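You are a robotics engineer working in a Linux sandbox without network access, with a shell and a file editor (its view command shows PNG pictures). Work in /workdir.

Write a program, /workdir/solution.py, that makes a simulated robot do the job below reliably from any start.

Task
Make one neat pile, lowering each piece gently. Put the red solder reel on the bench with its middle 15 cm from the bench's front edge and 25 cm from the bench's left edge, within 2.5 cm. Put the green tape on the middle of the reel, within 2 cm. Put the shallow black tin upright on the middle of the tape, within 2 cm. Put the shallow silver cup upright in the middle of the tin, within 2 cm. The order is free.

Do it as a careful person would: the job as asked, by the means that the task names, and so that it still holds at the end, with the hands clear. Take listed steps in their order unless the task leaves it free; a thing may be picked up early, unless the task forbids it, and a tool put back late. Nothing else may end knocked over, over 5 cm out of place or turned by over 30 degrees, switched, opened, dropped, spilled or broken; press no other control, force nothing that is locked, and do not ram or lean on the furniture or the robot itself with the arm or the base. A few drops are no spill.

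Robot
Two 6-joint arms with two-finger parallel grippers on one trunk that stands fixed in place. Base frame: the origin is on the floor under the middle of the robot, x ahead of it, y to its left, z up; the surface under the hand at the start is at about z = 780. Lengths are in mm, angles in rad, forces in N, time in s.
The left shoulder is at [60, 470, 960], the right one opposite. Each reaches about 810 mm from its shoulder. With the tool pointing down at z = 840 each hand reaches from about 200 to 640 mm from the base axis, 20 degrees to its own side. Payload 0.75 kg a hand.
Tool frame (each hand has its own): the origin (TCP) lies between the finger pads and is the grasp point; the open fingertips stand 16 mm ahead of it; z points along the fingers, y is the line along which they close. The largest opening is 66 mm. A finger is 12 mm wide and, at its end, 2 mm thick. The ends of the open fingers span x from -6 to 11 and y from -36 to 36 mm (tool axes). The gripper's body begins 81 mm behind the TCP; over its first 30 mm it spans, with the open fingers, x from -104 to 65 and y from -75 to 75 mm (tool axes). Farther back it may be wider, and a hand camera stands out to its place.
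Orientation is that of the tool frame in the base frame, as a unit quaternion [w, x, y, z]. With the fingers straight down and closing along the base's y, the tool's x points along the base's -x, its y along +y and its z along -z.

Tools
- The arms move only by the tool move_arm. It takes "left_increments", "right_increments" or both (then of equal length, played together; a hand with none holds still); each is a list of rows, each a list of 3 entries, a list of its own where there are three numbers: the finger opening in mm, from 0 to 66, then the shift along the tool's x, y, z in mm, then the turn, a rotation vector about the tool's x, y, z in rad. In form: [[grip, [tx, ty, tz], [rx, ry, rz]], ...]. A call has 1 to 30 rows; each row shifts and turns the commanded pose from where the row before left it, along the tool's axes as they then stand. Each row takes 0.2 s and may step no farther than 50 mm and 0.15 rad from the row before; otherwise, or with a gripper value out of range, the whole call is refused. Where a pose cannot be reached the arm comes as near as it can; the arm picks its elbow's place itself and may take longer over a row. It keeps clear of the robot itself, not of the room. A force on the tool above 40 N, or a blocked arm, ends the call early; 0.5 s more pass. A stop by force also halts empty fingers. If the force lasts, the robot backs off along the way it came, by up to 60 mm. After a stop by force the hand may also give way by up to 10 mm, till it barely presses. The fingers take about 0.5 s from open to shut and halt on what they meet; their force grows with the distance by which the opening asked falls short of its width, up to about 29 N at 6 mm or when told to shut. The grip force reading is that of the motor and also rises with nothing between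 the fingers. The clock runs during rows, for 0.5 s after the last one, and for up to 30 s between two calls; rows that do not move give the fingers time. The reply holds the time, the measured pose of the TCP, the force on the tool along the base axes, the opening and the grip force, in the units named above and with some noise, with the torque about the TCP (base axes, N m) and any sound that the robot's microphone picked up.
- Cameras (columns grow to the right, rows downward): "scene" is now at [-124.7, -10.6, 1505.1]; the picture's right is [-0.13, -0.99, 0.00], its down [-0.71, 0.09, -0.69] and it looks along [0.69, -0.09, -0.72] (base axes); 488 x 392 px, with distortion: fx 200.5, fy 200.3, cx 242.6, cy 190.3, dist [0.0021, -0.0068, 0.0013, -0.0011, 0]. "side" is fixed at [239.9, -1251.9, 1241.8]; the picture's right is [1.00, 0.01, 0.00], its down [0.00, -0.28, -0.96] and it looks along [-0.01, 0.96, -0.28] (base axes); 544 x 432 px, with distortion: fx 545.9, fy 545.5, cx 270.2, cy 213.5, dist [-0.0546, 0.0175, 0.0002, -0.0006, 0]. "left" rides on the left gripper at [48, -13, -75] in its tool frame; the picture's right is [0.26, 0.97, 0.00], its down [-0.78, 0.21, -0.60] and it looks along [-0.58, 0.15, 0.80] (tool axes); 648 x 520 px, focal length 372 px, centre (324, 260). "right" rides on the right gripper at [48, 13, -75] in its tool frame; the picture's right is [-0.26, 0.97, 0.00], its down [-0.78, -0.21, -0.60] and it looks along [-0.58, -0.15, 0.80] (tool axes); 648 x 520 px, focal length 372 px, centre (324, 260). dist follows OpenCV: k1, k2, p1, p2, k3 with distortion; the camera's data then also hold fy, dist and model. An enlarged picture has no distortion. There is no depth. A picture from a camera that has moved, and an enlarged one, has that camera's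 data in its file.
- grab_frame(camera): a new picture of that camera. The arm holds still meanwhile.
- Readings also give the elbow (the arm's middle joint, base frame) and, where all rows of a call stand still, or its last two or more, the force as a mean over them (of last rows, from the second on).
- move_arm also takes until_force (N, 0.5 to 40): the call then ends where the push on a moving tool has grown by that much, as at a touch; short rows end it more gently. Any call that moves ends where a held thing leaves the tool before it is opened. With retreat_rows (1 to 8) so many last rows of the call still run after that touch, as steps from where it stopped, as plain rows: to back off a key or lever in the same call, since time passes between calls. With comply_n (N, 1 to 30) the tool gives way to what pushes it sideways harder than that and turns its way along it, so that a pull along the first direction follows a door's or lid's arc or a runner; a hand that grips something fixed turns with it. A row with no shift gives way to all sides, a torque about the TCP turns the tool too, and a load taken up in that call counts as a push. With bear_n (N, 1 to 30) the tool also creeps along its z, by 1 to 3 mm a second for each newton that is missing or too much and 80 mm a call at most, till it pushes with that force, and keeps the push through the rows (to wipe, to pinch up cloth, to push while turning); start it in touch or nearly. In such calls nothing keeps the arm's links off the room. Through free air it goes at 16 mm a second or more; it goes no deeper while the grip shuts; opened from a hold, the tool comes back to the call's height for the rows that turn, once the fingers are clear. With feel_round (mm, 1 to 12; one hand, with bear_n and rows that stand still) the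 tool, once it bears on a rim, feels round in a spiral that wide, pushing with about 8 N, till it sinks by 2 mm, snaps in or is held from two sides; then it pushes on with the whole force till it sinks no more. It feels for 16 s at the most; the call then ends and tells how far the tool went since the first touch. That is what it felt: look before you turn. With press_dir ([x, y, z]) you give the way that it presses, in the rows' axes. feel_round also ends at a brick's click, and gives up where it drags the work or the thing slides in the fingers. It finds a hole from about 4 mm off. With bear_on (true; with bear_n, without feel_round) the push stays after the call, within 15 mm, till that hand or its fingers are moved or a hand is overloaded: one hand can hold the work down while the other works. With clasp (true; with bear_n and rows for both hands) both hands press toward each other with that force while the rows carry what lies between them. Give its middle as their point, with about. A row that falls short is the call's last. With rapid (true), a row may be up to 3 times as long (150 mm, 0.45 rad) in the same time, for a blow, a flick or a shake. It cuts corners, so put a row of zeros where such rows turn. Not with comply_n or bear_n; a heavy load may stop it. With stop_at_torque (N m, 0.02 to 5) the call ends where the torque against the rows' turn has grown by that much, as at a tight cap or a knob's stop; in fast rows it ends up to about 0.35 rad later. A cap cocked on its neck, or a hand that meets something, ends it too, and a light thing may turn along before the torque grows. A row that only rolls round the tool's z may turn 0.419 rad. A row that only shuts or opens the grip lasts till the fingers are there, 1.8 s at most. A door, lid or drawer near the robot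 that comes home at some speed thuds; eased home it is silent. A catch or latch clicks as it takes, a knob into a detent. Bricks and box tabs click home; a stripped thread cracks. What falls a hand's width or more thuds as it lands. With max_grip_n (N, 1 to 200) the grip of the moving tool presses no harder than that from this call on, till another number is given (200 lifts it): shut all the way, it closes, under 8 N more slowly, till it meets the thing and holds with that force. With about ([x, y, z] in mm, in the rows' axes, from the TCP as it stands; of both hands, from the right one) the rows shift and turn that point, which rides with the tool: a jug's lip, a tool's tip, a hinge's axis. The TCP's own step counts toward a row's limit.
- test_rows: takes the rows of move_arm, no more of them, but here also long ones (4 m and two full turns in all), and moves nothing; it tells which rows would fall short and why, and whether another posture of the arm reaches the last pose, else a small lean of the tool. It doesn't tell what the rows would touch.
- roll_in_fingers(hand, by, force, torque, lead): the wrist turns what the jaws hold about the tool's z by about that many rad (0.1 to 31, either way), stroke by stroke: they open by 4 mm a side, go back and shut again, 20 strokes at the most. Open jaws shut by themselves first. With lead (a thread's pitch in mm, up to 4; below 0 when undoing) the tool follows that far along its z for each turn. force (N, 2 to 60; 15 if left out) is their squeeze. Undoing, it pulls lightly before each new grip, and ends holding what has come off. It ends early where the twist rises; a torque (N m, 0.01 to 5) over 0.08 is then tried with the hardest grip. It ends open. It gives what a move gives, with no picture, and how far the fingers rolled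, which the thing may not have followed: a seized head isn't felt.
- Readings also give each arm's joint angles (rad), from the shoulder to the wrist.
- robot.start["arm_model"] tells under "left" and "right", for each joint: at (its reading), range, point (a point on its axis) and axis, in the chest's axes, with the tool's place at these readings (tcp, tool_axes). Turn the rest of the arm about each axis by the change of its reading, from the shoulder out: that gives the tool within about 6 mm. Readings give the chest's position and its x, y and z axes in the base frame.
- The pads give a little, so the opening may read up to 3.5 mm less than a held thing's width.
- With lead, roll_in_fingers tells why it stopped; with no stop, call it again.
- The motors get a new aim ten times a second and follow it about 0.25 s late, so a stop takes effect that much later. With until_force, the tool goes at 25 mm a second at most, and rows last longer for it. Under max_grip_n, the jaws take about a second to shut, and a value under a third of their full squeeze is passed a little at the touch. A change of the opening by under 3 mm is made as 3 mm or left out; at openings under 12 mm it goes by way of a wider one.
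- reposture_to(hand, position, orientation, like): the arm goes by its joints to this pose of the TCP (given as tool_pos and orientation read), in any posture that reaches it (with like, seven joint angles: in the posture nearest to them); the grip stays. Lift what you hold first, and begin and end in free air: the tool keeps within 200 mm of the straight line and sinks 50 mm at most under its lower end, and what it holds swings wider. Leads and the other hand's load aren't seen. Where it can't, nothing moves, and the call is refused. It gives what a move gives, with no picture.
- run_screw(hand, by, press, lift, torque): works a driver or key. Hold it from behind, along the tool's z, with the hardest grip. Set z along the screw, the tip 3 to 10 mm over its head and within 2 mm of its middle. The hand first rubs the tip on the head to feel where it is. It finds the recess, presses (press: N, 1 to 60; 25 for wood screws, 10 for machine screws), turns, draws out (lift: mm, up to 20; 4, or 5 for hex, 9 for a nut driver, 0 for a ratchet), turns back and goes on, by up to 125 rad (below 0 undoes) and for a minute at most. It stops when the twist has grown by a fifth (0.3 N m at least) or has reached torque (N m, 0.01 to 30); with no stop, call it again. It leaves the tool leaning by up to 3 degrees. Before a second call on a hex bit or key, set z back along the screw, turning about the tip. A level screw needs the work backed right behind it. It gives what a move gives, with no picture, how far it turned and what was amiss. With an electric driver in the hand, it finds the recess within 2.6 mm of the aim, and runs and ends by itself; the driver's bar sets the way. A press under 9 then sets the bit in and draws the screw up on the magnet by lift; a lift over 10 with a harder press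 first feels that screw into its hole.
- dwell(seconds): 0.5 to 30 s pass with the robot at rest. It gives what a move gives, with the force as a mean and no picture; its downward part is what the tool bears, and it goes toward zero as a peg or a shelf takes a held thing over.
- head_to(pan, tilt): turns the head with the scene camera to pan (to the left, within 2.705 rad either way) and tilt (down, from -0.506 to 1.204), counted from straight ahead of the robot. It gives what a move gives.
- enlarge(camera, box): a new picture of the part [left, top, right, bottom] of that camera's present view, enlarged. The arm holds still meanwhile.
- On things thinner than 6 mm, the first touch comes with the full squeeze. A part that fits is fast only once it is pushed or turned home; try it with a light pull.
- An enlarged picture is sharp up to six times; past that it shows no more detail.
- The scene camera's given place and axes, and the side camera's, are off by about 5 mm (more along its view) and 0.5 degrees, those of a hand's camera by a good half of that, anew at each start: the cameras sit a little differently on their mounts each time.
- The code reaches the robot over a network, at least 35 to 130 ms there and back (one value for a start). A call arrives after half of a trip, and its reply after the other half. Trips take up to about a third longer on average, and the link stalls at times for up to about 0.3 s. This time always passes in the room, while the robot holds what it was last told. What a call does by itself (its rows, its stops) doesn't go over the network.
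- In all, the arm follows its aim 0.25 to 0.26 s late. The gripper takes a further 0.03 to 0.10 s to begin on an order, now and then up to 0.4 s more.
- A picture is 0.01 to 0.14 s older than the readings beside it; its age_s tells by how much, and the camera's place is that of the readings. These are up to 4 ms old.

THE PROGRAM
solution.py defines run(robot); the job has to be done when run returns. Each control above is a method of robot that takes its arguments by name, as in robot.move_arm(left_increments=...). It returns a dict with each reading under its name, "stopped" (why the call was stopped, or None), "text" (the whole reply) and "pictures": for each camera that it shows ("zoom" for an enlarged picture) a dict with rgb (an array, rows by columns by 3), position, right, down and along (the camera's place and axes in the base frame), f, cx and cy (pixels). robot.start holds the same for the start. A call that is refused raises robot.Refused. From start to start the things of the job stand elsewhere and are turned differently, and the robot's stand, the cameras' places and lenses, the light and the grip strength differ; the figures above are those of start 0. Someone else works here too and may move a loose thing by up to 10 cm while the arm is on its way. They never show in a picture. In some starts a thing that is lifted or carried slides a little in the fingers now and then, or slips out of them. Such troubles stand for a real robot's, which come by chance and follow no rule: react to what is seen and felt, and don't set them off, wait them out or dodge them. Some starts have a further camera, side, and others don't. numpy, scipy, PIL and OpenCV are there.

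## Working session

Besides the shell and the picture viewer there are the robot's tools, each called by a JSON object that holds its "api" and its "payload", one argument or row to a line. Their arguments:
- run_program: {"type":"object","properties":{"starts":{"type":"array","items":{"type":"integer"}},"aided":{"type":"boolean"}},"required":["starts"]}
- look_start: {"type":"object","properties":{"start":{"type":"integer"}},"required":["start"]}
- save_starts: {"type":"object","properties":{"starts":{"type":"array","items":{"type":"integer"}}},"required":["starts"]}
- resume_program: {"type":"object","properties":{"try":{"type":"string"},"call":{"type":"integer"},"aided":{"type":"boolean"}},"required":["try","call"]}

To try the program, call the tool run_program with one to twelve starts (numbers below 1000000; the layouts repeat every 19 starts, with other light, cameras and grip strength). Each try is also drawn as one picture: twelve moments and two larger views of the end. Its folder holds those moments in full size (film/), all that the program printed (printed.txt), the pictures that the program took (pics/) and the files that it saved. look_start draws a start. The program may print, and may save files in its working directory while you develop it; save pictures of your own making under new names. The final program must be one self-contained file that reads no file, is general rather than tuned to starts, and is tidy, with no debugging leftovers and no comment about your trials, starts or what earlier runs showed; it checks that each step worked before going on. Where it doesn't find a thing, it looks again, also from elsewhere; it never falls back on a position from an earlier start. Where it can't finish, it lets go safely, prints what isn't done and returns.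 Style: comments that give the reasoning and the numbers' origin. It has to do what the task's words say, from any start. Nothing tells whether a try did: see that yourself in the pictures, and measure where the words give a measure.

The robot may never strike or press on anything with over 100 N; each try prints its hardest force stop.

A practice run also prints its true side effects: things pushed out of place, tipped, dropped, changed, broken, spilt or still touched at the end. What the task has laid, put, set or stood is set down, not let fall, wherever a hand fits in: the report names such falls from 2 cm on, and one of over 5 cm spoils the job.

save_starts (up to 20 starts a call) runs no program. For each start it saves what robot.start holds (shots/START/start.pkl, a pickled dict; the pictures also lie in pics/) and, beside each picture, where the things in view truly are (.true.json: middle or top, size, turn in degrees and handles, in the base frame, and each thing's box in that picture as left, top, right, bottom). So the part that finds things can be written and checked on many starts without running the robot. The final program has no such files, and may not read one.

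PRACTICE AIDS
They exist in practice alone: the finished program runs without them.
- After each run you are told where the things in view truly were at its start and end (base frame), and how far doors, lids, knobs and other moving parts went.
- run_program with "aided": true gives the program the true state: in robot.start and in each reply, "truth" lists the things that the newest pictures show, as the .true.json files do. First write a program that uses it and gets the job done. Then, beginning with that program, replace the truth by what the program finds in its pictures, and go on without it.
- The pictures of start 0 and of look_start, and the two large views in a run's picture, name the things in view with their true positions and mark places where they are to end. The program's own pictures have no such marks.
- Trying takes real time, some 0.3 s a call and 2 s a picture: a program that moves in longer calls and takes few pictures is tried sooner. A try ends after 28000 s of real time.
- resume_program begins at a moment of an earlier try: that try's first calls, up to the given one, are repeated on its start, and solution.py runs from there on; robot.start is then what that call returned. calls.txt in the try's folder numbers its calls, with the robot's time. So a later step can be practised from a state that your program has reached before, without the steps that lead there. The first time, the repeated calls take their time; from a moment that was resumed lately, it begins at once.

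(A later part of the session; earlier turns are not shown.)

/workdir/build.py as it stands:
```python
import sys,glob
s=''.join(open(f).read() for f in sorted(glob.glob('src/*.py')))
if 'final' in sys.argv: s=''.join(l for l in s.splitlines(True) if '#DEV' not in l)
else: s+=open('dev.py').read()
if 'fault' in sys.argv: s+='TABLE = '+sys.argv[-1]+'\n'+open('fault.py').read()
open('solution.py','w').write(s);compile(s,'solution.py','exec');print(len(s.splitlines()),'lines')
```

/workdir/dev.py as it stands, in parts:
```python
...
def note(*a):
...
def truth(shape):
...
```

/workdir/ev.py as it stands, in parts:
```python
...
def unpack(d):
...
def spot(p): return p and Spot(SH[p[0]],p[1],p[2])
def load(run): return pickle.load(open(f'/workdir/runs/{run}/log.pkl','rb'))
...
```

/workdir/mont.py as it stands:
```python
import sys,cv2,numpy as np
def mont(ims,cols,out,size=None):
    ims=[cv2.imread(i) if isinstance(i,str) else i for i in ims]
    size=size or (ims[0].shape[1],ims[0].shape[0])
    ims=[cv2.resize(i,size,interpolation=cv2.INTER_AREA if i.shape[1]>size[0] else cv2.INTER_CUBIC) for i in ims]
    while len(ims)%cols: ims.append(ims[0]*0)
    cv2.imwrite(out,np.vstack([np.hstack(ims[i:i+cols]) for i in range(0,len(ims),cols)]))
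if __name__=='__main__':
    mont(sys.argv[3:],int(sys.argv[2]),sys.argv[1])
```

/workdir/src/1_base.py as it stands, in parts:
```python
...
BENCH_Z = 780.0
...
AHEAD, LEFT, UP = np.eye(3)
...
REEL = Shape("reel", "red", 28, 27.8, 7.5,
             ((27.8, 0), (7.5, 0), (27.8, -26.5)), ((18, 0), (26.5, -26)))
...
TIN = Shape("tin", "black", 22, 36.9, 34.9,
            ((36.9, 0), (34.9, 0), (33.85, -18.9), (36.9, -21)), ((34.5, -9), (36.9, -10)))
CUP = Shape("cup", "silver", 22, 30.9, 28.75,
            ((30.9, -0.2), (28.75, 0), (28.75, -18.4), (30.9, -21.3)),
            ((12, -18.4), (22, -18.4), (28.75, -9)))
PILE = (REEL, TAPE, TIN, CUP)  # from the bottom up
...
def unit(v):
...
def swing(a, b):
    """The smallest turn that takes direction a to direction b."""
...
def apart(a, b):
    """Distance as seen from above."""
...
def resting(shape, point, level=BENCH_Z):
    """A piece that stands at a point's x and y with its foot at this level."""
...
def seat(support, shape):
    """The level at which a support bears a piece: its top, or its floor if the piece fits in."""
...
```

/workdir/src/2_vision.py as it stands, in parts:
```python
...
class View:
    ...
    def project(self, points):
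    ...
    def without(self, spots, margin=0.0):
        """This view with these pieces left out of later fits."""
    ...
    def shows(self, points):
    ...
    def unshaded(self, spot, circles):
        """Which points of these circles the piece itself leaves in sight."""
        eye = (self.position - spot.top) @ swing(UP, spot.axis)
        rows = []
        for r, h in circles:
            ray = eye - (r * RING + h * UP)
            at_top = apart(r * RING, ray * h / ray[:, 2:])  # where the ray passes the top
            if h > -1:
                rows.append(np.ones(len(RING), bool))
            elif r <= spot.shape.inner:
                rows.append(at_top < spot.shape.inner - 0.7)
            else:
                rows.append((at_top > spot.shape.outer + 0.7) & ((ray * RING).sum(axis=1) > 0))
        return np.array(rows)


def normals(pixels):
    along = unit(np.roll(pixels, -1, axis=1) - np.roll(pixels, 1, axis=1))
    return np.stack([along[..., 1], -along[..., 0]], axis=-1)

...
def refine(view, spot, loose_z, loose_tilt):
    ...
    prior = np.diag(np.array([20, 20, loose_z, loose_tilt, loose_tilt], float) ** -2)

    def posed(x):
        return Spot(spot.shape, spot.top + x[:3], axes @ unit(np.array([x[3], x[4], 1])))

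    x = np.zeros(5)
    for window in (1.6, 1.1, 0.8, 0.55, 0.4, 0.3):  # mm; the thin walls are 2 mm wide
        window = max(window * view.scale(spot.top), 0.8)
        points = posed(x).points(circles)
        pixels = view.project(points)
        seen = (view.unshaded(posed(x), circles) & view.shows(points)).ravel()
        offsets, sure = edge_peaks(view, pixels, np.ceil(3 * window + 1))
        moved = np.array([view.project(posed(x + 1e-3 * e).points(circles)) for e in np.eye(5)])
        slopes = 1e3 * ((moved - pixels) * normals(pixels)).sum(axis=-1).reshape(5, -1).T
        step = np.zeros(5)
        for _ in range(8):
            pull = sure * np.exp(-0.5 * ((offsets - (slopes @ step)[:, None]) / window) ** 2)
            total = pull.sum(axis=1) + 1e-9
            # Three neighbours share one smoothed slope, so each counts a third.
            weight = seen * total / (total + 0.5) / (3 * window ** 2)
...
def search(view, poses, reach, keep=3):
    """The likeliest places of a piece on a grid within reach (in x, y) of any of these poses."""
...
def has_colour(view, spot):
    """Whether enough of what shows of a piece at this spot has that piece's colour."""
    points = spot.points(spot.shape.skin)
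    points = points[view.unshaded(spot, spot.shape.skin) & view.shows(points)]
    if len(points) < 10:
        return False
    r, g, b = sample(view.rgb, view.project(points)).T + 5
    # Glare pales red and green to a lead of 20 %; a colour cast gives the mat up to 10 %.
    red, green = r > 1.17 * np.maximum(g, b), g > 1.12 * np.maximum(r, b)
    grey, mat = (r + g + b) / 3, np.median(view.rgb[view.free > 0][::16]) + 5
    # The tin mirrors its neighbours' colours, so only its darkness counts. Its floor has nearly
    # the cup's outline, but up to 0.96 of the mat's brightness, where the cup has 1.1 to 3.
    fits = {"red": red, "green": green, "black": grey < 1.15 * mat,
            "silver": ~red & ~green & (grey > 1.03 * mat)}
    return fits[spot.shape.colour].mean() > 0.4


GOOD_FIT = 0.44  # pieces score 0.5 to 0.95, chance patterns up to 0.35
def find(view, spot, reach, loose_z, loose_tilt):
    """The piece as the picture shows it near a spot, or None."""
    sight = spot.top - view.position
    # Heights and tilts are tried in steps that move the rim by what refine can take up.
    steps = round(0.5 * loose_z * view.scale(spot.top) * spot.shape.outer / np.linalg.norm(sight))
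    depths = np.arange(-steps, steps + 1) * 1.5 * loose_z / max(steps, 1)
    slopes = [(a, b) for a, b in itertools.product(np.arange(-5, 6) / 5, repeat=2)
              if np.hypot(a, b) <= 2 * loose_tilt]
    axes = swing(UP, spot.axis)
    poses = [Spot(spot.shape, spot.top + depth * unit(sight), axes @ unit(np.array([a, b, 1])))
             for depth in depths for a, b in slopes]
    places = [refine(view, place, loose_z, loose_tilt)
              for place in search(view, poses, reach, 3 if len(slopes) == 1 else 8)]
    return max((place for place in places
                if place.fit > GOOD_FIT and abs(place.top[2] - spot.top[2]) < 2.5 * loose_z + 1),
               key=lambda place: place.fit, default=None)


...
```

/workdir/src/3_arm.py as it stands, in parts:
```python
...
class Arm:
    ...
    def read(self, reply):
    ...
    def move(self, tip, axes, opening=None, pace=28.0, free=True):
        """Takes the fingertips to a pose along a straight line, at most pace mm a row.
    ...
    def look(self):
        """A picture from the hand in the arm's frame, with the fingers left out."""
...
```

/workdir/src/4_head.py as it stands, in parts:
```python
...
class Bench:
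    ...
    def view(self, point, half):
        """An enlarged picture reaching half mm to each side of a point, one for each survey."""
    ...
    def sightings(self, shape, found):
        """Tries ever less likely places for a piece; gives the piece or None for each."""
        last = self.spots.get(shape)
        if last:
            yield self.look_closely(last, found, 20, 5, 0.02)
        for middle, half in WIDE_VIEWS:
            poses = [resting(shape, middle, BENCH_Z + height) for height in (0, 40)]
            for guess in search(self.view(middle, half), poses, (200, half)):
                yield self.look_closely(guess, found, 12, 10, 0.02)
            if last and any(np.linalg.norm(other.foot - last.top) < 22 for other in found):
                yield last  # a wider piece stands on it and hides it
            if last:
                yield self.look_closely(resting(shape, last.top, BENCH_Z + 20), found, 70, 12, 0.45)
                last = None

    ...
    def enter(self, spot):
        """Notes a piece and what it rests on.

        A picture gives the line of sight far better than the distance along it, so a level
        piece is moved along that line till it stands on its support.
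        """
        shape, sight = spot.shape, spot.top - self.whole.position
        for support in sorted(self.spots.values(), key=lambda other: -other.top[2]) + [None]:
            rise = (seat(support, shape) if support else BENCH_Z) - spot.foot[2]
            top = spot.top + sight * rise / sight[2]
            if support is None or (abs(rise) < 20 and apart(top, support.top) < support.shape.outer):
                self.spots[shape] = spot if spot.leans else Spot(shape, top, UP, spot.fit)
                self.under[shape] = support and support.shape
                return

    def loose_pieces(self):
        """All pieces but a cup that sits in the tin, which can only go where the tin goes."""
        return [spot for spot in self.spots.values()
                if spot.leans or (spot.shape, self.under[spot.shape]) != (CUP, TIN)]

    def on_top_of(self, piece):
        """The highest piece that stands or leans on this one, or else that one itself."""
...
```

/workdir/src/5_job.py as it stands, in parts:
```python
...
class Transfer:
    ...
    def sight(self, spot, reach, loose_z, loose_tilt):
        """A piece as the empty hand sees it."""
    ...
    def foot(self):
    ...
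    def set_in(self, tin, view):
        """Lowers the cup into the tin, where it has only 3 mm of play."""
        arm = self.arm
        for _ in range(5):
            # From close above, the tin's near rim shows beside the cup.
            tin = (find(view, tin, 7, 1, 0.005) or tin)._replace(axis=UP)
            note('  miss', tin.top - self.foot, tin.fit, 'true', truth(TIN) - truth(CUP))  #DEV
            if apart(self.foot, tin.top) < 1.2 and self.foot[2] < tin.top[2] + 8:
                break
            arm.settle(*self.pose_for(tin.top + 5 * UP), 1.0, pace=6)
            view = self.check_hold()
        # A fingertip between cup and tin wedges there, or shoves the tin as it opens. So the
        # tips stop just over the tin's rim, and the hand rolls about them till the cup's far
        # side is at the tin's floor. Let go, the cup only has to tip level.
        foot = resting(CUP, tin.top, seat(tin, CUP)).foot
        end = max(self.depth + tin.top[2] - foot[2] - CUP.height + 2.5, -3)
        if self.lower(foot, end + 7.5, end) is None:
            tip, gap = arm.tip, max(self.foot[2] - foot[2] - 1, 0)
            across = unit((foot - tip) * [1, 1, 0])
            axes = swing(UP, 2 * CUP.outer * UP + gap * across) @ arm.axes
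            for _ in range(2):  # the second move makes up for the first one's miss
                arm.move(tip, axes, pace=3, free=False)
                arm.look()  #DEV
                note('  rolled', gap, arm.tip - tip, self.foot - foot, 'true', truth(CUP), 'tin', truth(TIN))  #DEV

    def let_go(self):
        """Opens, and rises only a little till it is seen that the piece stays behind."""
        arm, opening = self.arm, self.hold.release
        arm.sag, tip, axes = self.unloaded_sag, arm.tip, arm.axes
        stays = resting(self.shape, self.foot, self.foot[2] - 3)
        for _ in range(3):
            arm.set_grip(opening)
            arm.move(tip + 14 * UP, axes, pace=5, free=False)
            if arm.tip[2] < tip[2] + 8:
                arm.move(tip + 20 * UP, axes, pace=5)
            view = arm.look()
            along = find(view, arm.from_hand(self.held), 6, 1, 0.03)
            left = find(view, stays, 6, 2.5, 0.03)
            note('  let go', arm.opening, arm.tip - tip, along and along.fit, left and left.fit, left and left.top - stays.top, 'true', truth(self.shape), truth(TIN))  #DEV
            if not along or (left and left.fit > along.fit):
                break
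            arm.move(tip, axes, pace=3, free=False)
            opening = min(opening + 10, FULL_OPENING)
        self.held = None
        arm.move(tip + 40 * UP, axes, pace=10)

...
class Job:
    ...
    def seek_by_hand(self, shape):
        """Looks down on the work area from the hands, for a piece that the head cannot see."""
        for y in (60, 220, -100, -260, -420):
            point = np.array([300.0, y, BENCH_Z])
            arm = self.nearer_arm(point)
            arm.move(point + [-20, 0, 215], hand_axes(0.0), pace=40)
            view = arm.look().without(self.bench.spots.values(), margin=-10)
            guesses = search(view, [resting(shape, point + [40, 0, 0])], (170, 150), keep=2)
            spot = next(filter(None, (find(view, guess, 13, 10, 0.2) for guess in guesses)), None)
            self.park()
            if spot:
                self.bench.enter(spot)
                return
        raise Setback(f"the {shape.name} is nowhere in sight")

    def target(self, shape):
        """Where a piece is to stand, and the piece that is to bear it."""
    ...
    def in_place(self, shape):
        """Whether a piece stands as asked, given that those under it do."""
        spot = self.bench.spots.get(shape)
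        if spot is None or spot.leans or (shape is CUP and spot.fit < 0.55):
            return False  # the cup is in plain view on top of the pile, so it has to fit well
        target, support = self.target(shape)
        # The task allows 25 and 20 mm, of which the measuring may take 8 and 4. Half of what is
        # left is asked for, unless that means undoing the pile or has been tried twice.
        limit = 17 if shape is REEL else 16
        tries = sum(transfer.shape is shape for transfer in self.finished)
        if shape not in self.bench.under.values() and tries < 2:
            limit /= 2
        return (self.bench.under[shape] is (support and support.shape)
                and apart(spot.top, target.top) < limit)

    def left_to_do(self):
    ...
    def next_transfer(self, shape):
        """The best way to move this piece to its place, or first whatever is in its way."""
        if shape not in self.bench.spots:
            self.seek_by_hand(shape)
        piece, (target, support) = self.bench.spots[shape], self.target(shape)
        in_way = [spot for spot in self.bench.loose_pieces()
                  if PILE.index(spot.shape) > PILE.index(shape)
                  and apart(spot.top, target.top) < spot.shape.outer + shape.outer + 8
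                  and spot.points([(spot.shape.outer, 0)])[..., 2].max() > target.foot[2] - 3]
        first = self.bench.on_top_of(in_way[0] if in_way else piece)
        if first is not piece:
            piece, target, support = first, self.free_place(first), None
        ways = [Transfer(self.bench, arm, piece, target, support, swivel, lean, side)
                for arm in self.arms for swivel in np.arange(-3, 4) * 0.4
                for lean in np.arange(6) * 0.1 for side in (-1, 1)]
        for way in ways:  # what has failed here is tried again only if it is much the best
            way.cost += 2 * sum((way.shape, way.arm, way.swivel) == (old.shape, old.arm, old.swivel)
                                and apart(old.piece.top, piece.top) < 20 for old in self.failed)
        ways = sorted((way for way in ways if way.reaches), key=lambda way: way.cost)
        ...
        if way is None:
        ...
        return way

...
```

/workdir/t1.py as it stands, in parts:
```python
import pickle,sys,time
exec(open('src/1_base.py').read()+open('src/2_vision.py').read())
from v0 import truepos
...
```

View /workdir/pics/a.png

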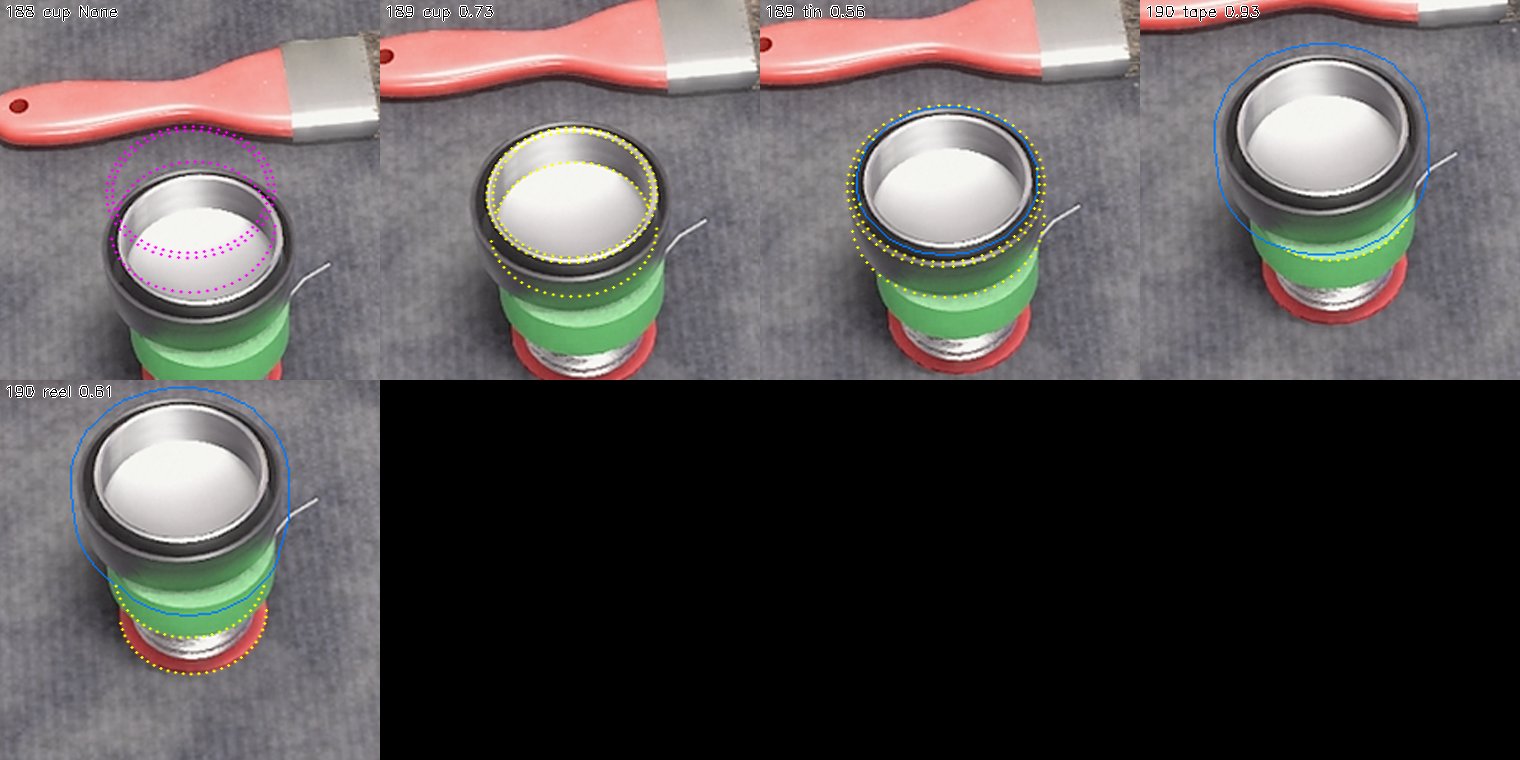

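```bash
cd /workdir && python3 - <<'EOF'
def edit(p,*pairs):
    s=open(p).read()
    for a,b in pairs:
        assert s.count(a)==1,(p,a,s.count(a))
        s=s.replace(a,b)
    open(p,'w').write(s)
edit('src/2_vision.py',
("""        return np.array(rows)

""","""        return np.array(rows)

    def in_sight(self, spot, circles):
        return self.unshaded(spot, circles) & self.shows(spot.points(circles))

"""),
("""        points = posed(x).points(circles)
        pixels = view.project(points)
        seen = (view.unshaded(posed(x), circles) & view.shows(points)).ravel()
""","""        pixels = view.project(posed(x).points(circles))
        seen = view.in_sight(posed(x), circles).ravel()
"""),
("""    points = spot.points(spot.shape.skin)
    points = points[view.unshaded(spot, spot.shape.skin) & view.shows(points)]
""","""    points = spot.points(spot.shape.skin)[view.in_sight(spot, spot.shape.skin)]
"""),
("""    return max((place for place in places
                if place.fit > GOOD_FIT and abs(place.top[2] - spot.top[2]) < 2.5 * loose_z + 1),
               key=lambda place: place.fit, default=None)
""","""    places = [place for place in places
              if place.fit > GOOD_FIT and abs(place.top[2] - spot.top[2]) < 2.5 * loose_z + 1]

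    def evidence(place):  # a scrap of one circle can fit well in a wrong place
        count = view.in_sight(place, place.shape.edges).sum()
        return place.fit * count / (count + 20)

    return max(places, key=evidence, default=None)
"""))
edit('src/4_head.py',
("for height in (0, 40)]","for height in (0, 50)]"),
("""        for support in sorted(self.spots.values(), key=lambda other: -other.top[2]) + [None]:
            rise = (seat(support, shape) if support else BENCH_Z) - spot.foot[2]
            top = spot.top + sight * rise / sight[2]
            if support is None or (abs(rise) < 20 and apart(top, support.top) < support.shape.outer):
""","""        # A support bears a piece near its middle on its seat, and further out on its top.
        rests = [(other, level, within)
                 for other in sorted(self.spots.values(), key=lambda other: -other.top[2])
                 for level, within in ((seat(other, shape), 10), (other.top[2], other.shape.outer))]
        for support, level, within in rests + [(None, BENCH_Z, None)]:
            rise = level - spot.foot[2]
            top = spot.top + sight * rise / sight[2]
            if support is None or (abs(rise) < 20 and apart(top, support.top) < within):
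"""),
("""        return [spot for spot in self.spots.values()
                if spot.leans or (spot.shape, self.under[spot.shape]) != (CUP, TIN)]
""","""        return [spot for spot in self.spots.values()
                if spot.leans or (spot.shape, self.under[spot.shape]) != (CUP, TIN)
                or spot.foot[2] > self.spots[TIN].top[2] - 5]
"""))
edit('src/5_job.py',
("""        target, support = self.target(shape)
        # The task allows 25 and 20 mm, of which the measuring may take 8 and 4. Half of what is
        # left is asked for, unless that means undoing the pile or has been tried twice.
        limit = 17 if shape is REEL else 16
""","""        target, _ = self.target(shape)
        # The task allows 25 and 20 mm, of which the measuring may take 8 and 4. A neater fit
        # is asked for, unless that means undoing the pile or has been tried twice.
        limit = 17 if shape is REEL else 16
"""),
("""            limit /= 2
        return (self.bench.under[shape] is (support and support.shape)
                and apart(spot.top, target.top) < limit)
""","""            limit -= 7
        return abs(spot.top[2] - target.top[2]) < 1 and apart(spot.top, target.top) < limit
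"""),
("""        in_way = [spot for spot in self.bench.loose_pieces()
                  if PILE.index(spot.shape) > PILE.index(shape)
""","""        # A piece that lies badly on its own support is in the way too: it hides that support.
        later = PILE[max(PILE.index(shape), 1):]
        in_way = [spot for spot in self.bench.loose_pieces() if spot.shape in later
"""),
("""        first = self.bench.on_top_of(in_way[0] if in_way else piece)
        if first is not piece:
""","""        first = self.bench.on_top_of(in_way[0] if in_way else piece)
        if in_way or first is not piece:
"""))
EOF
cat > t6.py <<'EOF'
from ev import *
import os
n=d=0
for run in sorted(os.listdir('runs')):
    if run[:3] not in ('011','013','014','009'): continue
    for e in load(run)[:900]:
        if e[0]=='find' and e[6] and e[2]['position'][2]>1300 and e[4][2]<.1:
            v=unpack(e[2]);s=spot(e[3])
            if v.free[3:-3,3:-3].min()>0: continue
            if v.in_sight(spot(e[6]),s.shape.edges).sum()>170: continue
            r=find(v,s,*e[4]);n+=1
            if r is None or np.linalg.norm(r.top-e[6][1])>1.5: print(run,e[1],e[3][0],e[6][1],round(e[7],2),'->',r and (r.top,round(r.fit,2)),'guess',s.top)
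print(n)
EOF
timeout 560 python3 t6.py
```

```text
014_start42 190 tape [358.  -21.5 827.2] 0.93 -> (array([345.6, -20.8, 826.8]), np.float64(0.87)) guess [345.6 -20.6 827. ]
132
```

```bash
cd /workdir && python3 - <<'EOF'
p='src/5_job.py'; s=open(p).read()
a="""            view = arm.look().without(self.bench.spots.values(), margin=-10)
            guesses = search(view, [resting(shape, point + [40, 0, 0])], (170, 150), keep=2)
            spot = next(filter(None, (find(view, guess, 13, 10, 0.2) for guess in guesses)), None)
"""
b="""            view = arm.look()
            # From so near, one round piece can pass for another at a different distance.
            guesses = [guess for guess in search(view, [resting(shape, point + 40 * AHEAD)], 160)
                       if all(apart(guess.top, spot.top) > 30 for spot in self.bench.spots.values())]
            spot = next(filter(None, (find(view, guess, 13, 10, 0.2) for guess in guesses)), None)
"""
assert a in s
s=s.replace(a,b).replace("""            guesses = [guess for guess in search(view, [resting(shape, point + 40 * AHEAD)], 160)
                       if all(apart(guess.top, spot.top) > 30 for spot in self.bench.spots.values())]
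""","""            guesses = [guess for guess in search(view, [resting(shape, point + 40 * AHEAD)], 160)
                       if all(apart(guess.top, spot.top) > 30 for spot in known)]
""").replace("""        for y in (60, 220, -100, -260, -420):
""","""        known = self.bench.spots.values()
        for y in (60, 220, -100, -260, -420):
""")
open(p,'w').write(s)
EOF
python3 build.py fault "{0:[('cup',2,(25,0,0))],4:[('tin',2,(17,0,0))],1:[('cup',2,(0,11,0))],3:[('tape',2,(0,15,0))]}"
```

```text
1296 lines
```

{"api": "run_program", "payload": {
  "starts": [38,39,41,42],
  "aided": true
}}

```text
start 38: the program ran to its end; ended at 441 s after 308 calls; force stops 0; side effects: none; picture: runs/015_start38/film.png
truly, at the start (base frame, mm): reel of solder wire middle [356.0, 24.0, 794.0], turned 8.0 degrees; bench front strip top [315.0, -600.0, 780.0], turned -90.0 degrees; insulating tape middle [244.0, 44.0, 789.0], turned -100.0 degrees; black parts tin middle [340.0, -335.0, 791.0], turned -73.0 degrees; tip cleaner cup middle [238.0, -255.0, 791.0], turned 58.0 degrees; sponge middle [460.0, 90.0, 796.0]; pliers middle [497.0, -339.0, 788.0], turned -106.0 degrees; dusting brush middle [487.0, -110.0, 788.0], turned -89.0 degrees; green penlight cell middle [490.0, -520.0, 787.0], turned -66.0 degrees; flux brush middle [585.0, -350.0, 788.0], turned -77.0 degrees; white penlight cell middle [498.0, -582.0, 787.0], turned -138.0 degrees; desk fan vanes middle [728.0, -400.0, 1045.0], turned to 0.0 degrees (shut 0.0, open 180.0); cross screwdriver middle [575.0, -565.0, 795.0], turned -107.0 degrees; mug middle [625.0, 105.0, 827.0], turned 110.0 degrees; blown glass fuse middle [620.0, -50.0, 783.0], turned -50.0 degrees; glass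 fuse middle [616.0, -100.0, 783.0], turned -70.0 degrees
truly, at the end (base frame, mm): reel of solder wire middle [357.0, -71.0, 794.0], turned 1.0 degrees; bench front strip top [315.0, -600.0, 780.0], turned -90.0 degrees; insulating tape middle [347.0, -78.0, 817.0], turned -72.0 degrees; black parts tin middle [346.0, -78.0, 838.0], turned -48.0 degrees; tip cleaner cup middle [346.0, -77.0, 842.0], turned 79.0 degrees; green penlight cell middle [490.0, -520.0, 787.0], turned -66.0 degrees; white penlight cell middle [498.0, -582.0, 787.0], turned -138.0 degrees; pliers middle [497.0, -339.0, 788.0], turned -106.0 degrees; cross screwdriver middle [575.0, -565.0, 795.0], turned -107.0 degrees; sponge middle [460.0, 90.0, 796.0]; flux brush middle [585.0, -350.0, 788.0], turned -77.0 degrees; desk fan vanes middle [728.0, -400.0, 1045.0], turned to 0.0 degrees (shut 0.0, open 180.0); green timing board middle [530.0, -760.0, 785.0], turned -90.0 degrees; desk fan speed dial middle [700.0, -400.0, 827.0], turned to 0.0 degrees (shut 0.0, open 120.0); mug middle [625.0, 105.0, 827.0], turned 110.0 degrees
truly, parts that move: desk fan vanes turns from 0 (shut) to 180 (open) degrees: 0 at the start, 0 to 0 on the way, 0 at the end; desk fan speed dial turns from 0 (shut) to 120 (open) degrees: 0 at the start, 0 to 0 on the way, 0 at the end; top drawer chest drawer slides from 0 (shut) to 315 (open) mm: 0 at the start, 0 to 0 on the way, 0 at the end; second drawer chest drawer slides from 0 (shut) to 315 (open) mm: 0 at the start, 0 to 0 on the way, 0 at the end
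Starting over with the cup: the cup has slipped.
Starting over with the cup: the cup is not where it was seen.
The pile stands at its place.

start 39: the program ran to its end; ended at 291 s after 185 calls; force stops 0; side effects: none; picture: runs/015_start39/film.png
truly, at the start (base frame, mm): reel of solder wire middle [402.0, 79.0, 794.0], turned -113.0 degrees; bench front strip top [365.0, -550.0, 780.0], turned -90.0 degrees; insulating tape middle [282.0, 75.0, 789.0], turned -11.0 degrees; black parts tin middle [387.0, -193.0, 791.0], turned 90.0 degrees; tip cleaner cup middle [280.0, -41.0, 791.0], turned -66.0 degrees; sponge middle [510.0, 140.0, 796.0]; dusting brush middle [537.0, -60.0, 788.0], turned -89.0 degrees; pliers middle [547.0, -289.0, 788.0], turned -106.0 degrees
truly, at the end (base frame, mm): reel of solder wire middle [396.0, -46.0, 794.0], turned -122.0 degrees; bench front strip top [365.0, -550.0, 780.0], turned -90.0 degrees; insulating tape middle [395.0, -34.0, 817.0], turned -74.0 degrees; black parts tin middle [392.0, -27.0, 838.0], turned 96.0 degrees; tip cleaner cup middle [391.0, -27.0, 842.0], turned -52.0 degrees; green penlight cell middle [540.0, -470.0, 787.0], turned -66.0 degrees; white penlight cell middle [548.0, -532.0, 787.0], turned -138.0 degrees; sponge middle [510.0, 140.0, 796.0]; pliers middle [547.0, -289.0, 788.0], turned -106.0 degrees; cross screwdriver middle [625.0, -515.0, 795.0], turned -107.0 degrees; green timing board middle [580.0, -710.0, 785.0], turned -90.0 degrees; flux brush middle [635.0, -300.0, 788.0], turned -77.0 degrees
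truly, parts that move: top drawer chest drawer slides from 0 (shut) to 315 (open) mm: 0 at the start, 0 to 0 on the way, 0 at the end; second drawer chest drawer slides from 0 (shut) to 315 (open) mm: 0 at the start, 0 to 0 on the way, 0 at the end
Starting over with the cup: the cup has slipped.
The pile stands at its place.

start 41: the program ran to its end; ended at 380 s after 255 calls; force stops 0; side effects: none; picture: runs/015_start41/film.png
truly, at the start (base frame, mm): reel of solder wire middle [427.0, 60.0, 794.0], turned -90.0 degrees; bench front strip top [365.0, -550.0, 780.0], turned -90.0 degrees; insulating tape middle [297.0, 94.0, 789.0], turned 147.0 degrees; black parts tin middle [439.0, -221.0, 791.0], turned 10.0 degrees; tip cleaner cup middle [337.0, -264.0, 791.0], turned 3.0 degrees; pliers middle [547.0, -289.0, 788.0], turned -106.0 degrees; green penlight cell middle [540.0, -470.0, 787.0], turned -66.0 degrees; sponge middle [510.0, 140.0, 796.0]; flux brush middle [635.0, -300.0, 788.0], turned -77.0 degrees; white penlight cell middle [548.0, -532.0, 787.0], turned -138.0 degrees; cross screwdriver middle [625.0, -515.0, 795.0], turned -107.0 degrees; dusting brush middle [537.0, -60.0, 788.0], turned -89.0 degrees; desk fan vanes middle [778.0, -350.0, 1045.0], turned to 0.0 degrees (shut 0.0, open 180.0); block battery middle [685.0, -165.0, 804.0], turned -55.0 degrees; desk fan speed dial middle [750.0, -350.0, 827.0], turned to 0.0 degrees (shut 0.0, open 120.0); mug middle [675.0, 155.0, 827.0], turned 110.0 degrees
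truly, at the end (base frame, mm): reel of solder wire middle [400.0, -40.0, 794.0], turned -98.0 degrees; bench front strip top [365.0, -550.0, 780.0], turned -90.0 degrees; insulating tape middle [394.0, -32.0, 817.0], turned 175.0 degrees; black parts tin middle [392.0, -30.0, 838.0], turned 25.0 degrees; tip cleaner cup middle [392.0, -31.0, 842.0], turned 13.0 degrees; green penlight cell middle [540.0, -470.0, 787.0], turned -66.0 degrees; white penlight cell middle [548.0, -532.0, 787.0], turned -138.0 degrees; sponge middle [510.0, 140.0, 796.0]; pliers middle [547.0, -289.0, 788.0], turned -106.0 degrees; cross screwdriver middle [625.0, -515.0, 795.0], turned -107.0 degrees; green timing board middle [580.0, -710.0, 785.0], turned -90.0 degrees; flux brush middle [635.0, -300.0, 788.0], turned -77.0 degrees
truly, parts that move: desk fan vanes turns from 0 (shut) to 180 (open) degrees: 0 at the start, 0 to 0 on the way, 0 at the end; desk fan speed dial turns from 0 (shut) to 120 (open) degrees: 0 at the start, 0 to 0 on the way, 0 at the end; top drawer chest drawer slides from 0 (shut) to 315 (open) mm: 0 at the start, 0 to 0 on the way, 0 at the end
Starting over with the tape: the tape has slipped.
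The pile stands at its place.

start 42: the program ran to its end; ended at 418 s after 279 calls; force stops 0; side effects: none; picture: runs/015_start42/film.png
truly, at the start (base frame, mm): reel of solder wire middle [377.0, 60.0, 794.0], turned -90.0 degrees; bench front strip top [315.0, -550.0, 780.0], turned -90.0 degrees; insulating tape middle [273.0, 115.0, 789.0], turned 52.0 degrees; black parts tin middle [370.0, -207.0, 791.0], turned 22.0 degrees; tip cleaner cup middle [265.0, -102.0, 791.0], turned 92.0 degrees; pliers middle [497.0, -289.0, 788.0], turned -106.0 degrees; dusting brush middle [487.0, -60.0, 788.0], turned -89.0 degrees; flux brush middle [585.0, -300.0, 788.0], turned -77.0 degrees; block battery middle [635.0, -165.0, 804.0], turned -55.0 degrees; ceramic fuse middle [612.0, -100.0, 783.0], turned -90.0 degrees; sponge middle [460.0, 140.0, 796.0]; green penlight cell middle [490.0, -470.0, 787.0], turned -66.0 degrees; glass fuse middle [616.0, -50.0, 783.0], turned -70.0 degrees; big black capacitor middle [652.0, -94.0, 791.0], turned -70.0 degrees; dark blue capacitor middle [642.0, -56.0, 788.0], turned 25.0 degrees; blown glass fuse middle [620.0, 0.0, 783.0], turned -50.0 degrees
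truly, at the end (base frame, mm): reel of solder wire middle [355.0, -40.0, 794.0], turned -99.0 degrees; bench front strip top [315.0, -550.0, 780.0], turned -90.0 degrees; insulating tape middle [350.0, -32.0, 817.0], turned 29.0 degrees; black parts tin middle [350.0, -28.0, 838.0], turned 34.0 degrees; tip cleaner cup middle [349.0, -27.0, 842.0], turned 111.0 degrees; green penlight cell middle [490.0, -470.0, 787.0], turned -66.0 degrees; white penlight cell middle [498.0, -532.0, 787.0], turned -138.0 degrees; sponge middle [460.0, 140.0, 796.0]; cross screwdriver middle [575.0, -515.0, 795.0], turned -107.0 degrees; pliers middle [497.0, -289.0, 788.0], turned -106.0 degrees; green timing board middle [530.0, -710.0, 785.0], turned -90.0 degrees; flux brush middle [585.0, -300.0, 788.0], turned -77.0 degrees; mug middle [625.0, 155.0, 827.0], turned 110.0 degrees; desk fan vanes middle [728.0, -350.0, 1045.0], turned to 0.0 degrees (shut 0.0, open 180.0); desk fan speed dial middle [700.0, -350.0, 827.0], turned to 0.0 degrees (shut 0.0, open 120.0)
truly, parts that move: desk fan vanes turns from 0 (shut) to 180 (open) degrees: 0 at the start, 0 to 0 on the way, 0 at the end; desk fan speed dial turns from 0 (shut) to 120 (open) degrees: 0 at the start, 0 to 0 on the way, 0 at the end
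Starting over with the tin: the tin has slipped.
The pile stands at its place.
```

```bash
cd /workdir && python3 chk.py 015 | cut -c1-170; awk '/FAULT/{p=1} p' runs/015_start38/notes.txt | grep -E "survey cup|MOVE|SETB|sight" | cut -c1-150 | head -12; for s in 38 41 42; do grep -E "rolled|let go" runs/015_start$s/notes.txt | tail -3| cut -c1-170; done; grep -h "let go" runs/015*/notes.txt | cut -c1-120
```

```text
015_start38 reel [-3.  2.] tape 1/817 tin 1/838 cup 1/842 moves reeR tapR tinR cupR cupR cupR cupR  fronts ['(43|38.0', '(48|44.0', '(30|38.0']
     [185|278s] !! FAULT ('cup', 2, (25, 0, 0)) [{'centre': [357.0, -71.0, 794.0], 'tilt': 0, 'foot_top_z': [780.0, 808.0]}, {'centre': [347.0, -78.0, 817.0], 'tilt'
     [186|278s] SETBACK the cup has slipped true [368. -80. 849.]
     [246|359s] SETBACK the cup is not where it was seen true [ 310. -157.  780.]
015_start39 reel [-5. -3.] tape 1/817 tin 8/838 cup 1/842 moves reeL tapR tinR cupR  fronts ['(39|30.0', '(34|32.0', '(38|30.0']
     [177|280s] !! FAULT ('cup', 2, (0, 11, 0)) [{'centre': [396.0, -46.0, 794.0], 'tilt': 0, 'foot_top_z': [780.0, 808.0]}, {'centre': [395.0, -34.0, 817.0], 'tilt'
     [178|280s] SETBACK the cup has slipped true [391. -27. 831.]
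015_start41 reel [-6.  1.] tape 3/817 tin 3/838 cup 1/842 moves reeL tapL tapL tapL tinR cupR  fronts ['(50|47.0', '(92|87.0', '(55|47.0']
     [95|146s] !! FAULT ('tape', 2, (0, 15, 0)) [{'centre': [400.0, -40.0, 794.0], 'tilt': 0, 'foot_top_z': [780.0, 808.0]}, {'centre': [394.0, -13.0, 817.0], 'tilt'
     [96|146s] SETBACK the tape has slipped true [394. -13. 808.]
015_start42 reel [-1.  1.] tape 3/817 tin 4/838 cup 1/842 moves reeL tapL tinR tinR tinR cupR  fronts ['(62|65.0', '(76|73.0', '(70|65.0']
     [141|218s] !! FAULT ('tin', 2, (17, 0, 0)) [{'centre': [355.0, -40.0, 794.0], 'tilt': 0, 'foot_top_z': [780.0, 808.0]}, {'centre': [350.0, -32.0, 817.0], 'tilt'
     [142|218s] SETBACK the tin has slipped true [363. -31. 827.]
[186|278s] SETBACK the cup has slipped true [368. -80. 849.]
[192|287s] survey cup [380.3 -82.8 871. ] dz 10 tilt 1.3 fit 0.75 on tin true [368. -80. 849.]
[194|287s] MOVE cup right swivel 0.0 lean 0.0 side -1 cost 7.25 rank 0 to [ 397.9 -200.3  780. ]
[196|294s]   sight cup [-10.2   1.9  -0.3] tilt 1.3 fit 0.69
[198|297s]   sight cup [ 1.3  0.5 -0.7] tilt 0.4 fit 0.7
[200|299s]   sight cup [ 0.3  0.5 -0.3] tilt 0.1 fit 0.75
[202|302s]   sight cup [0.2 0.3 0.2] tilt 0.2 fit 0.76
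[234|341s] survey cup [ 399.6 -200.7  802. ] dz 9 tilt 1.2 fit 0.78 on None true [ 387. -196.  780.]
[236|341s] MOVE cup right swivel 0.0 lean 0.0 side -1 cost 7.25 rank 0 to [359.2 -81.1 830.5]
[238|348s]   sight tin [-11.2   0.4  -1.3] tilt 0.9 fit 0.62
[240|351s]   sight tin [ 0.1  0.  -0.6] tilt 0.1 fit 0.67
[242|354s]   sight cup [-10.4   3.9  -0.3] tilt 1.7 fit 0.72
[297|426s]   rolled 11.88 [ 0.3 -0.2  0.6] [-0.4  2.1  8.2] true [348. -77. 834.] tin [347. -78. 827.]
[299|427s]   rolled 11.88 [ 0.2 -0.4  0.6] [-0.6  2.   8.1] true [347. -77. 834.] tin [347. -78. 827.]
[303|432s]   let go 12.3 [-1.6 -2.2  8.9] 0.44 0.63 [-3.1 -0.8 -2.1] true [346. -77. 831.] [346. -78. 827.]
[244|364s]   rolled 12.93 [-0.5 -1.6 -2.5] [-3.  -1.4  5.5] true [394. -33. 830.] tin [395. -31. 827.]
[246|366s]   rolled 12.93 [-0.4 -1.1 -5.7] [-3.  -1.1  2.3] true [394. -33. 828.] tin [395. -31. 827.]
[251|372s]   let go 11.7 [-1.4 -0.1 13.8] None 0.77 [-1.4  0.6 -0.3] true [392. -31. 831.] [392. -30. 827.]
[269|404s]   rolled 9.79 [ 0.1  0.7 -1.3] [-0.1  3.8  5.2] true [350. -28. 829.] tin [350. -28. 827.]
[271|405s]   rolled 9.79 [0.4 1.1 1.3] [0.2 4.3 7.8] true [350. -27. 831.] tin [350. -28. 827.]
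[275|410s]   let go 12.7 [-1.   2.  11.4] 0.52 0.68 [-2.2 -0.8  0.3] true [349. -27. 831.] [350. -28. 827.]
[64|107s]   let go 66.0 [-0.4 -1.9 11.8] None 0.84 [-0.4 -0.8  3.6] true [346.8 -78.5 780. ] [ 340. -335.  780.]
[116|168s]   let go 27.6 [-1.  -0.5 13. ] None 0.87 [-0.5 -0.6  3. ] true [346. -78. 808.] [ 340. -335.  780.]
[156|230s]   let go 19.8 [-0.7 -2.7 11. ] None 0.69 [ 0.9 -0.9  1.9] true [347. -77. 827.] [347. -77. 827.]
[229|333s]   let go 11.4 [-0.2  0.2 13.2] None 0.76 [-0.8 -0.1  3. ] true [ 387. -196.  780.] [347. -78. 827.]
[303|432s]   let go 12.3 [-1.6 -2.2  8.9] 0.44 0.63 [-3.1 -0.8 -2.1] true [346. -77. 831.] [346. -78. 827.]
[63|108s]   let go 65.7 [-2.2  4.9  7.1] None 0.81 [-0.8 -0.4  2.8] true [395.3 -33.4 780. ] [ 387. -193.  780.]
[106|171s]   let go 27.7 [-0.8 -0.7 10.6] None 0.85 [-0.7 -0.5  2.9] true [395. -35. 808.] [ 387. -193.  780.]
[148|233s]   let go 20.0 [ 0.4 -1.1 10.9] 0.46 0.72 [ 1.6 -1.   1.7] true [396. -34. 827.] [396. -34. 827.]
[63|100s]   let go 66.0 [-0.6  0.9 13.9] None 0.82 [-0.5  0.3  3.4] true [394.2 -28.8 780. ] [ 439. -221.  780.]
[132|197s]   let go 28.2 [-1.   1.2 12.1] None 0.87 [-0.5  0.3  3.2] true [355.  90. 780.] [ 439. -221.  780.]
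[174|254s]   let go 28.2 [-0.6  1.  13.7] None 0.82 [-0.5 -0.1  3.1] true [394. -32. 808.] [ 439. -221.  780.]
[212|310s]   let go 19.8 [-1.2 -0.  12.9] 0.45 0.63 [ 1.  -0.3  2.9] true [394. -31. 827.] [394. -31. 827.]
[251|372s]   let go 11.7 [-1.4 -0.1 13.8] None 0.77 [-1.4  0.6 -0.3] true [392. -31. 831.] [392. -30. 827.]
[68|113s]   let go 66.0 [-0.9  1.3 13.1] None 0.84 [0.2 0.1 2.9] true [349.2 -28.8 780. ] [ 370. -207.  780.]
[111|171s]   let go 27.6 [-1.5  2.  12.3] None 0.84 [-0.9  0.7  2.7] true [350. -32. 808.] [ 370. -207.  780.]
[179|275s]   let go 20.0 [-1.  -0.4 11.7] 0.45 0.74 [-2.  -0.2  5.1] true [ 377. -158.  780.] [ 377. -158.  780.]
[220|336s]   let go 20.2 [-0.6 -1.8 12.7] 0.47 0.7 [-1.6  0.3  5.4] true [349. -31. 827.] [349. -31. 827.]
[275|410s]   let go 12.7 [-1.   2.  11.4] 0.52 0.68 [-2.2 -0.8  0.3] true [349. -27. 831.] [350. -28. 827.]
```

```bash
cd /workdir && python3 - <<'EOF'
p='src/5_job.py'; s=open(p).read()
a=s[s.index("            tip, gap = arm.tip, max(self.foot[2]"):s.index("    def let_go(self):")]
b="""            gap = max(self.foot[2] - foot[2] - 2, 0)  # the tips stray by 2 mm in the roll
            across = unit((foot - arm.tip) * [1, 1, 0])
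            arm.move(arm.tip, swing(UP, 2 * CUP.outer * UP + gap * across) @ arm.axes,
                     pace=3, free=False)
            arm.look()  #DEV
            note('  rolled', gap, self.foot - foot, 'true', truth(CUP), 'tin', truth(TIN))  #DEV

"""
open(p,'w').write(s.replace(a,b))
EOF
grep -H "SETBACK.*not where\|did not get\|did not come" runs/*/notes.txt | grep -v "^runs/014\|^runs/010" | cut -c6-130; cat > t7.py <<'EOF'
import glob,pickle,numpy as np,re
NAMES = {'reel': 'reel of solder wire', 'tape': 'insulating tape', 'tin': 'black parts tin', 'cup': 'tip cleaner cup'}
for run in sorted(glob.glob('runs/0*/log.pkl')):
    if run[5:8] in('002','003','004','005','007','010','014'): continue
    T={};R=None;shut=0
    for e in pickle.load(open(run,'rb')):
        if e[0]!='call': continue
        r=e[4]
        if 'left_width' in r:
            if max(r['left_gripper_force'],r['right_gripper_force'])>8: shut=e[1]
        for t in r.get('truth',[]):
            n=t['name'];c=np.array(t['centre'])
            if n in T and np.linalg.norm(c-T[n][0])>12 and shut<T[n][1]-1 and 'fan' not in n:
                print(run[5:-8],n,T[n][0],T[n][1],'->',c,e[1],round(np.linalg.norm(c-T[n][0])))
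            T[n]=(c,e[1])
EOF
python3 t7.py
```

```text
006_start2/notes.txt:[64|92s] SETBACK the tape is not where it was seen
006_start3/notes.txt:[76|110s] SETBACK the tape is not where it was seen
006_start6/notes.txt:[32|47s] SETBACK the reel is not where it was seen
006_start8/notes.txt:[226|331s] SETBACK the cup is not where it was seen
006_start8/notes.txt:[233|338s] SETBACK the cup is not where it was seen
006_start8/notes.txt:[240|342s] SETBACK the cup is not where it was seen
008_start9/notes.txt:[44|68s] SETBACK the reel is not where it was seen true [333.2  97.4 780. ]
009_start28/notes.txt:[85|133s] SETBACK the tape is not where it was seen true [350.  14. 780.]
011_start15/notes.txt:[73|107s] SETBACK the reel is not where it was seen true [246.  99. 780.]
012_start15/notes.txt:[233|270s] SETBACK the cup is not where it was seen true [323. -67. 780.]
012_start19/notes.txt:[31|26s] SETBACK the cup is not where it was seen true [ 298. -223.  780.]
015_start38/notes.txt:[246|359s] SETBACK the cup is not where it was seen true [ 310. -157.  780.]Traceback (most recent call last):
  File "/workdir/t7.py", line 12, in <module>
    n=t['name'];c=np.array(t['centre'])
                           ~^^^^^^^^^^
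KeyError: 'centre'
```

```bash
cd /workdir && sed -i "s/for t in r.get('truth',\[\]):/for t in [t for t in r.get('truth',[]) if 'centre' in t]:/" t7.py && python3 t7.py; sed -n 1,200p runs/011_start15/notes.txt | awk '/MOVE tape/{p=1} p' | head -12 | cut -c1-150; sed -n 66,76p runs/011_start15/calls.txt | cut -c1-150
```

```text
006_start2 insulating tape [284. 144. 789.] 62 -> [265. 192. 789.] 63 52
006_start3 insulating tape [297.  94. 789.] 74 -> [300.  22. 789.] 75 72
006_start5 black parts tin [405. -79. 857.] 171 -> [404. -80. 885.] 172 28
006_start5 tip cleaner cup [406. -80. 861.] 171 -> [405. -81. 889.] 172 28
006_start5 black parts tin [404. -80. 885.] 172 -> [403. -71. 838.] 173 48
006_start5 tip cleaner cup [405. -81. 889.] 172 -> [404. -72. 842.] 173 48
006_start6 reel of solder wire [399.  52. 794.] 30 -> [397. 132. 794.] 31 80
008_start9 reel of solder wire [402.  96. 794.] 42 -> [340. 108. 794.] 43 63
009_start28 insulating tape [302. -12. 789.] 83 -> [350.  14. 789.] 84 55
011_start15 reel of solder wire [350.   8. 794.] 71 -> [394. -40. 794.] 72 65
011_start15 reel of solder wire [394. -40. 794.] 72 -> [406. -53. 794.] 73 18
012_start15 tip cleaner cup [282. -99. 791.] 231 -> [316. -72. 791.] 232 43
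012_start15 tip cleaner cup [323. -67. 791.] 233 -> [353. -43. 791.] 234 38
012_start19 tip cleaner cup [ 238. -255.  791.] 29 -> [ 298. -223.  791.] 30 68
015_start38 tip cleaner cup [ 387. -196.  791.] 244 -> [ 310. -157.  791.] 245 86
[69|100s] MOVE tape left swivel 0.8 lean 0.0 side 1 cost 9.4 rank 0 to [342.6  18.4 808. ]
[71|105s]   sight reel [1.3 2.  3.8] tilt 0.3 fit 0.84
[73|107s] SETBACK the reel is not where it was seen true [246.  99. 780.]
[83|116s] survey reel [397.2 -43.8 808. ] dz 3 tilt 0.4 fit 0.88 on None true [401.8 -41.1 780. ]
[83|116s] survey tape [243.7  98.6 799. ] dz 5 tilt 0.6 fit 0.93 on None true [246.  99. 780.]
[83|116s] survey tin [ 375.2 -143.3  802. ] dz -2 tilt 0.5 fit 0.78 on None true [ 381. -142.  780.]
[83|116s] survey cup [ 255.2 -167.6  802. ] dz 0 tilt 0.5 fit 0.74 on None true [ 261. -167.  780.]
[84|116s] MOVE reel right swivel 0.0 lean 0.1 side -1 cost 10.5 rank 0 to [342.7  19.7 780. ]
[86|124s]   sight reel [-0.6  1.5  0.9] tilt 2.0 fit 0.8
[88|126s]   sight reel [ 0.2  0.6 -0.6] tilt 0.2 fit 0.79
[89|128s]   settle 0 [-0.2  1.4 -0.1]
[90|128s]   sight reel [ 0.5  0.1 -0.5] tilt 0.0 fit 0.85
66 99.9 s enlarge
67 100.2 s enlarge
68 100.4 s enlarge
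69 100.9 s test_rows
70 105.2 s move_arm
71 105.3 s grab_frame
72 107.3 s move_arm
73 107.3 s grab_frame
74 108.5 s move_arm
75 109.6 s move_arm
76 112.0 s move_arm
```

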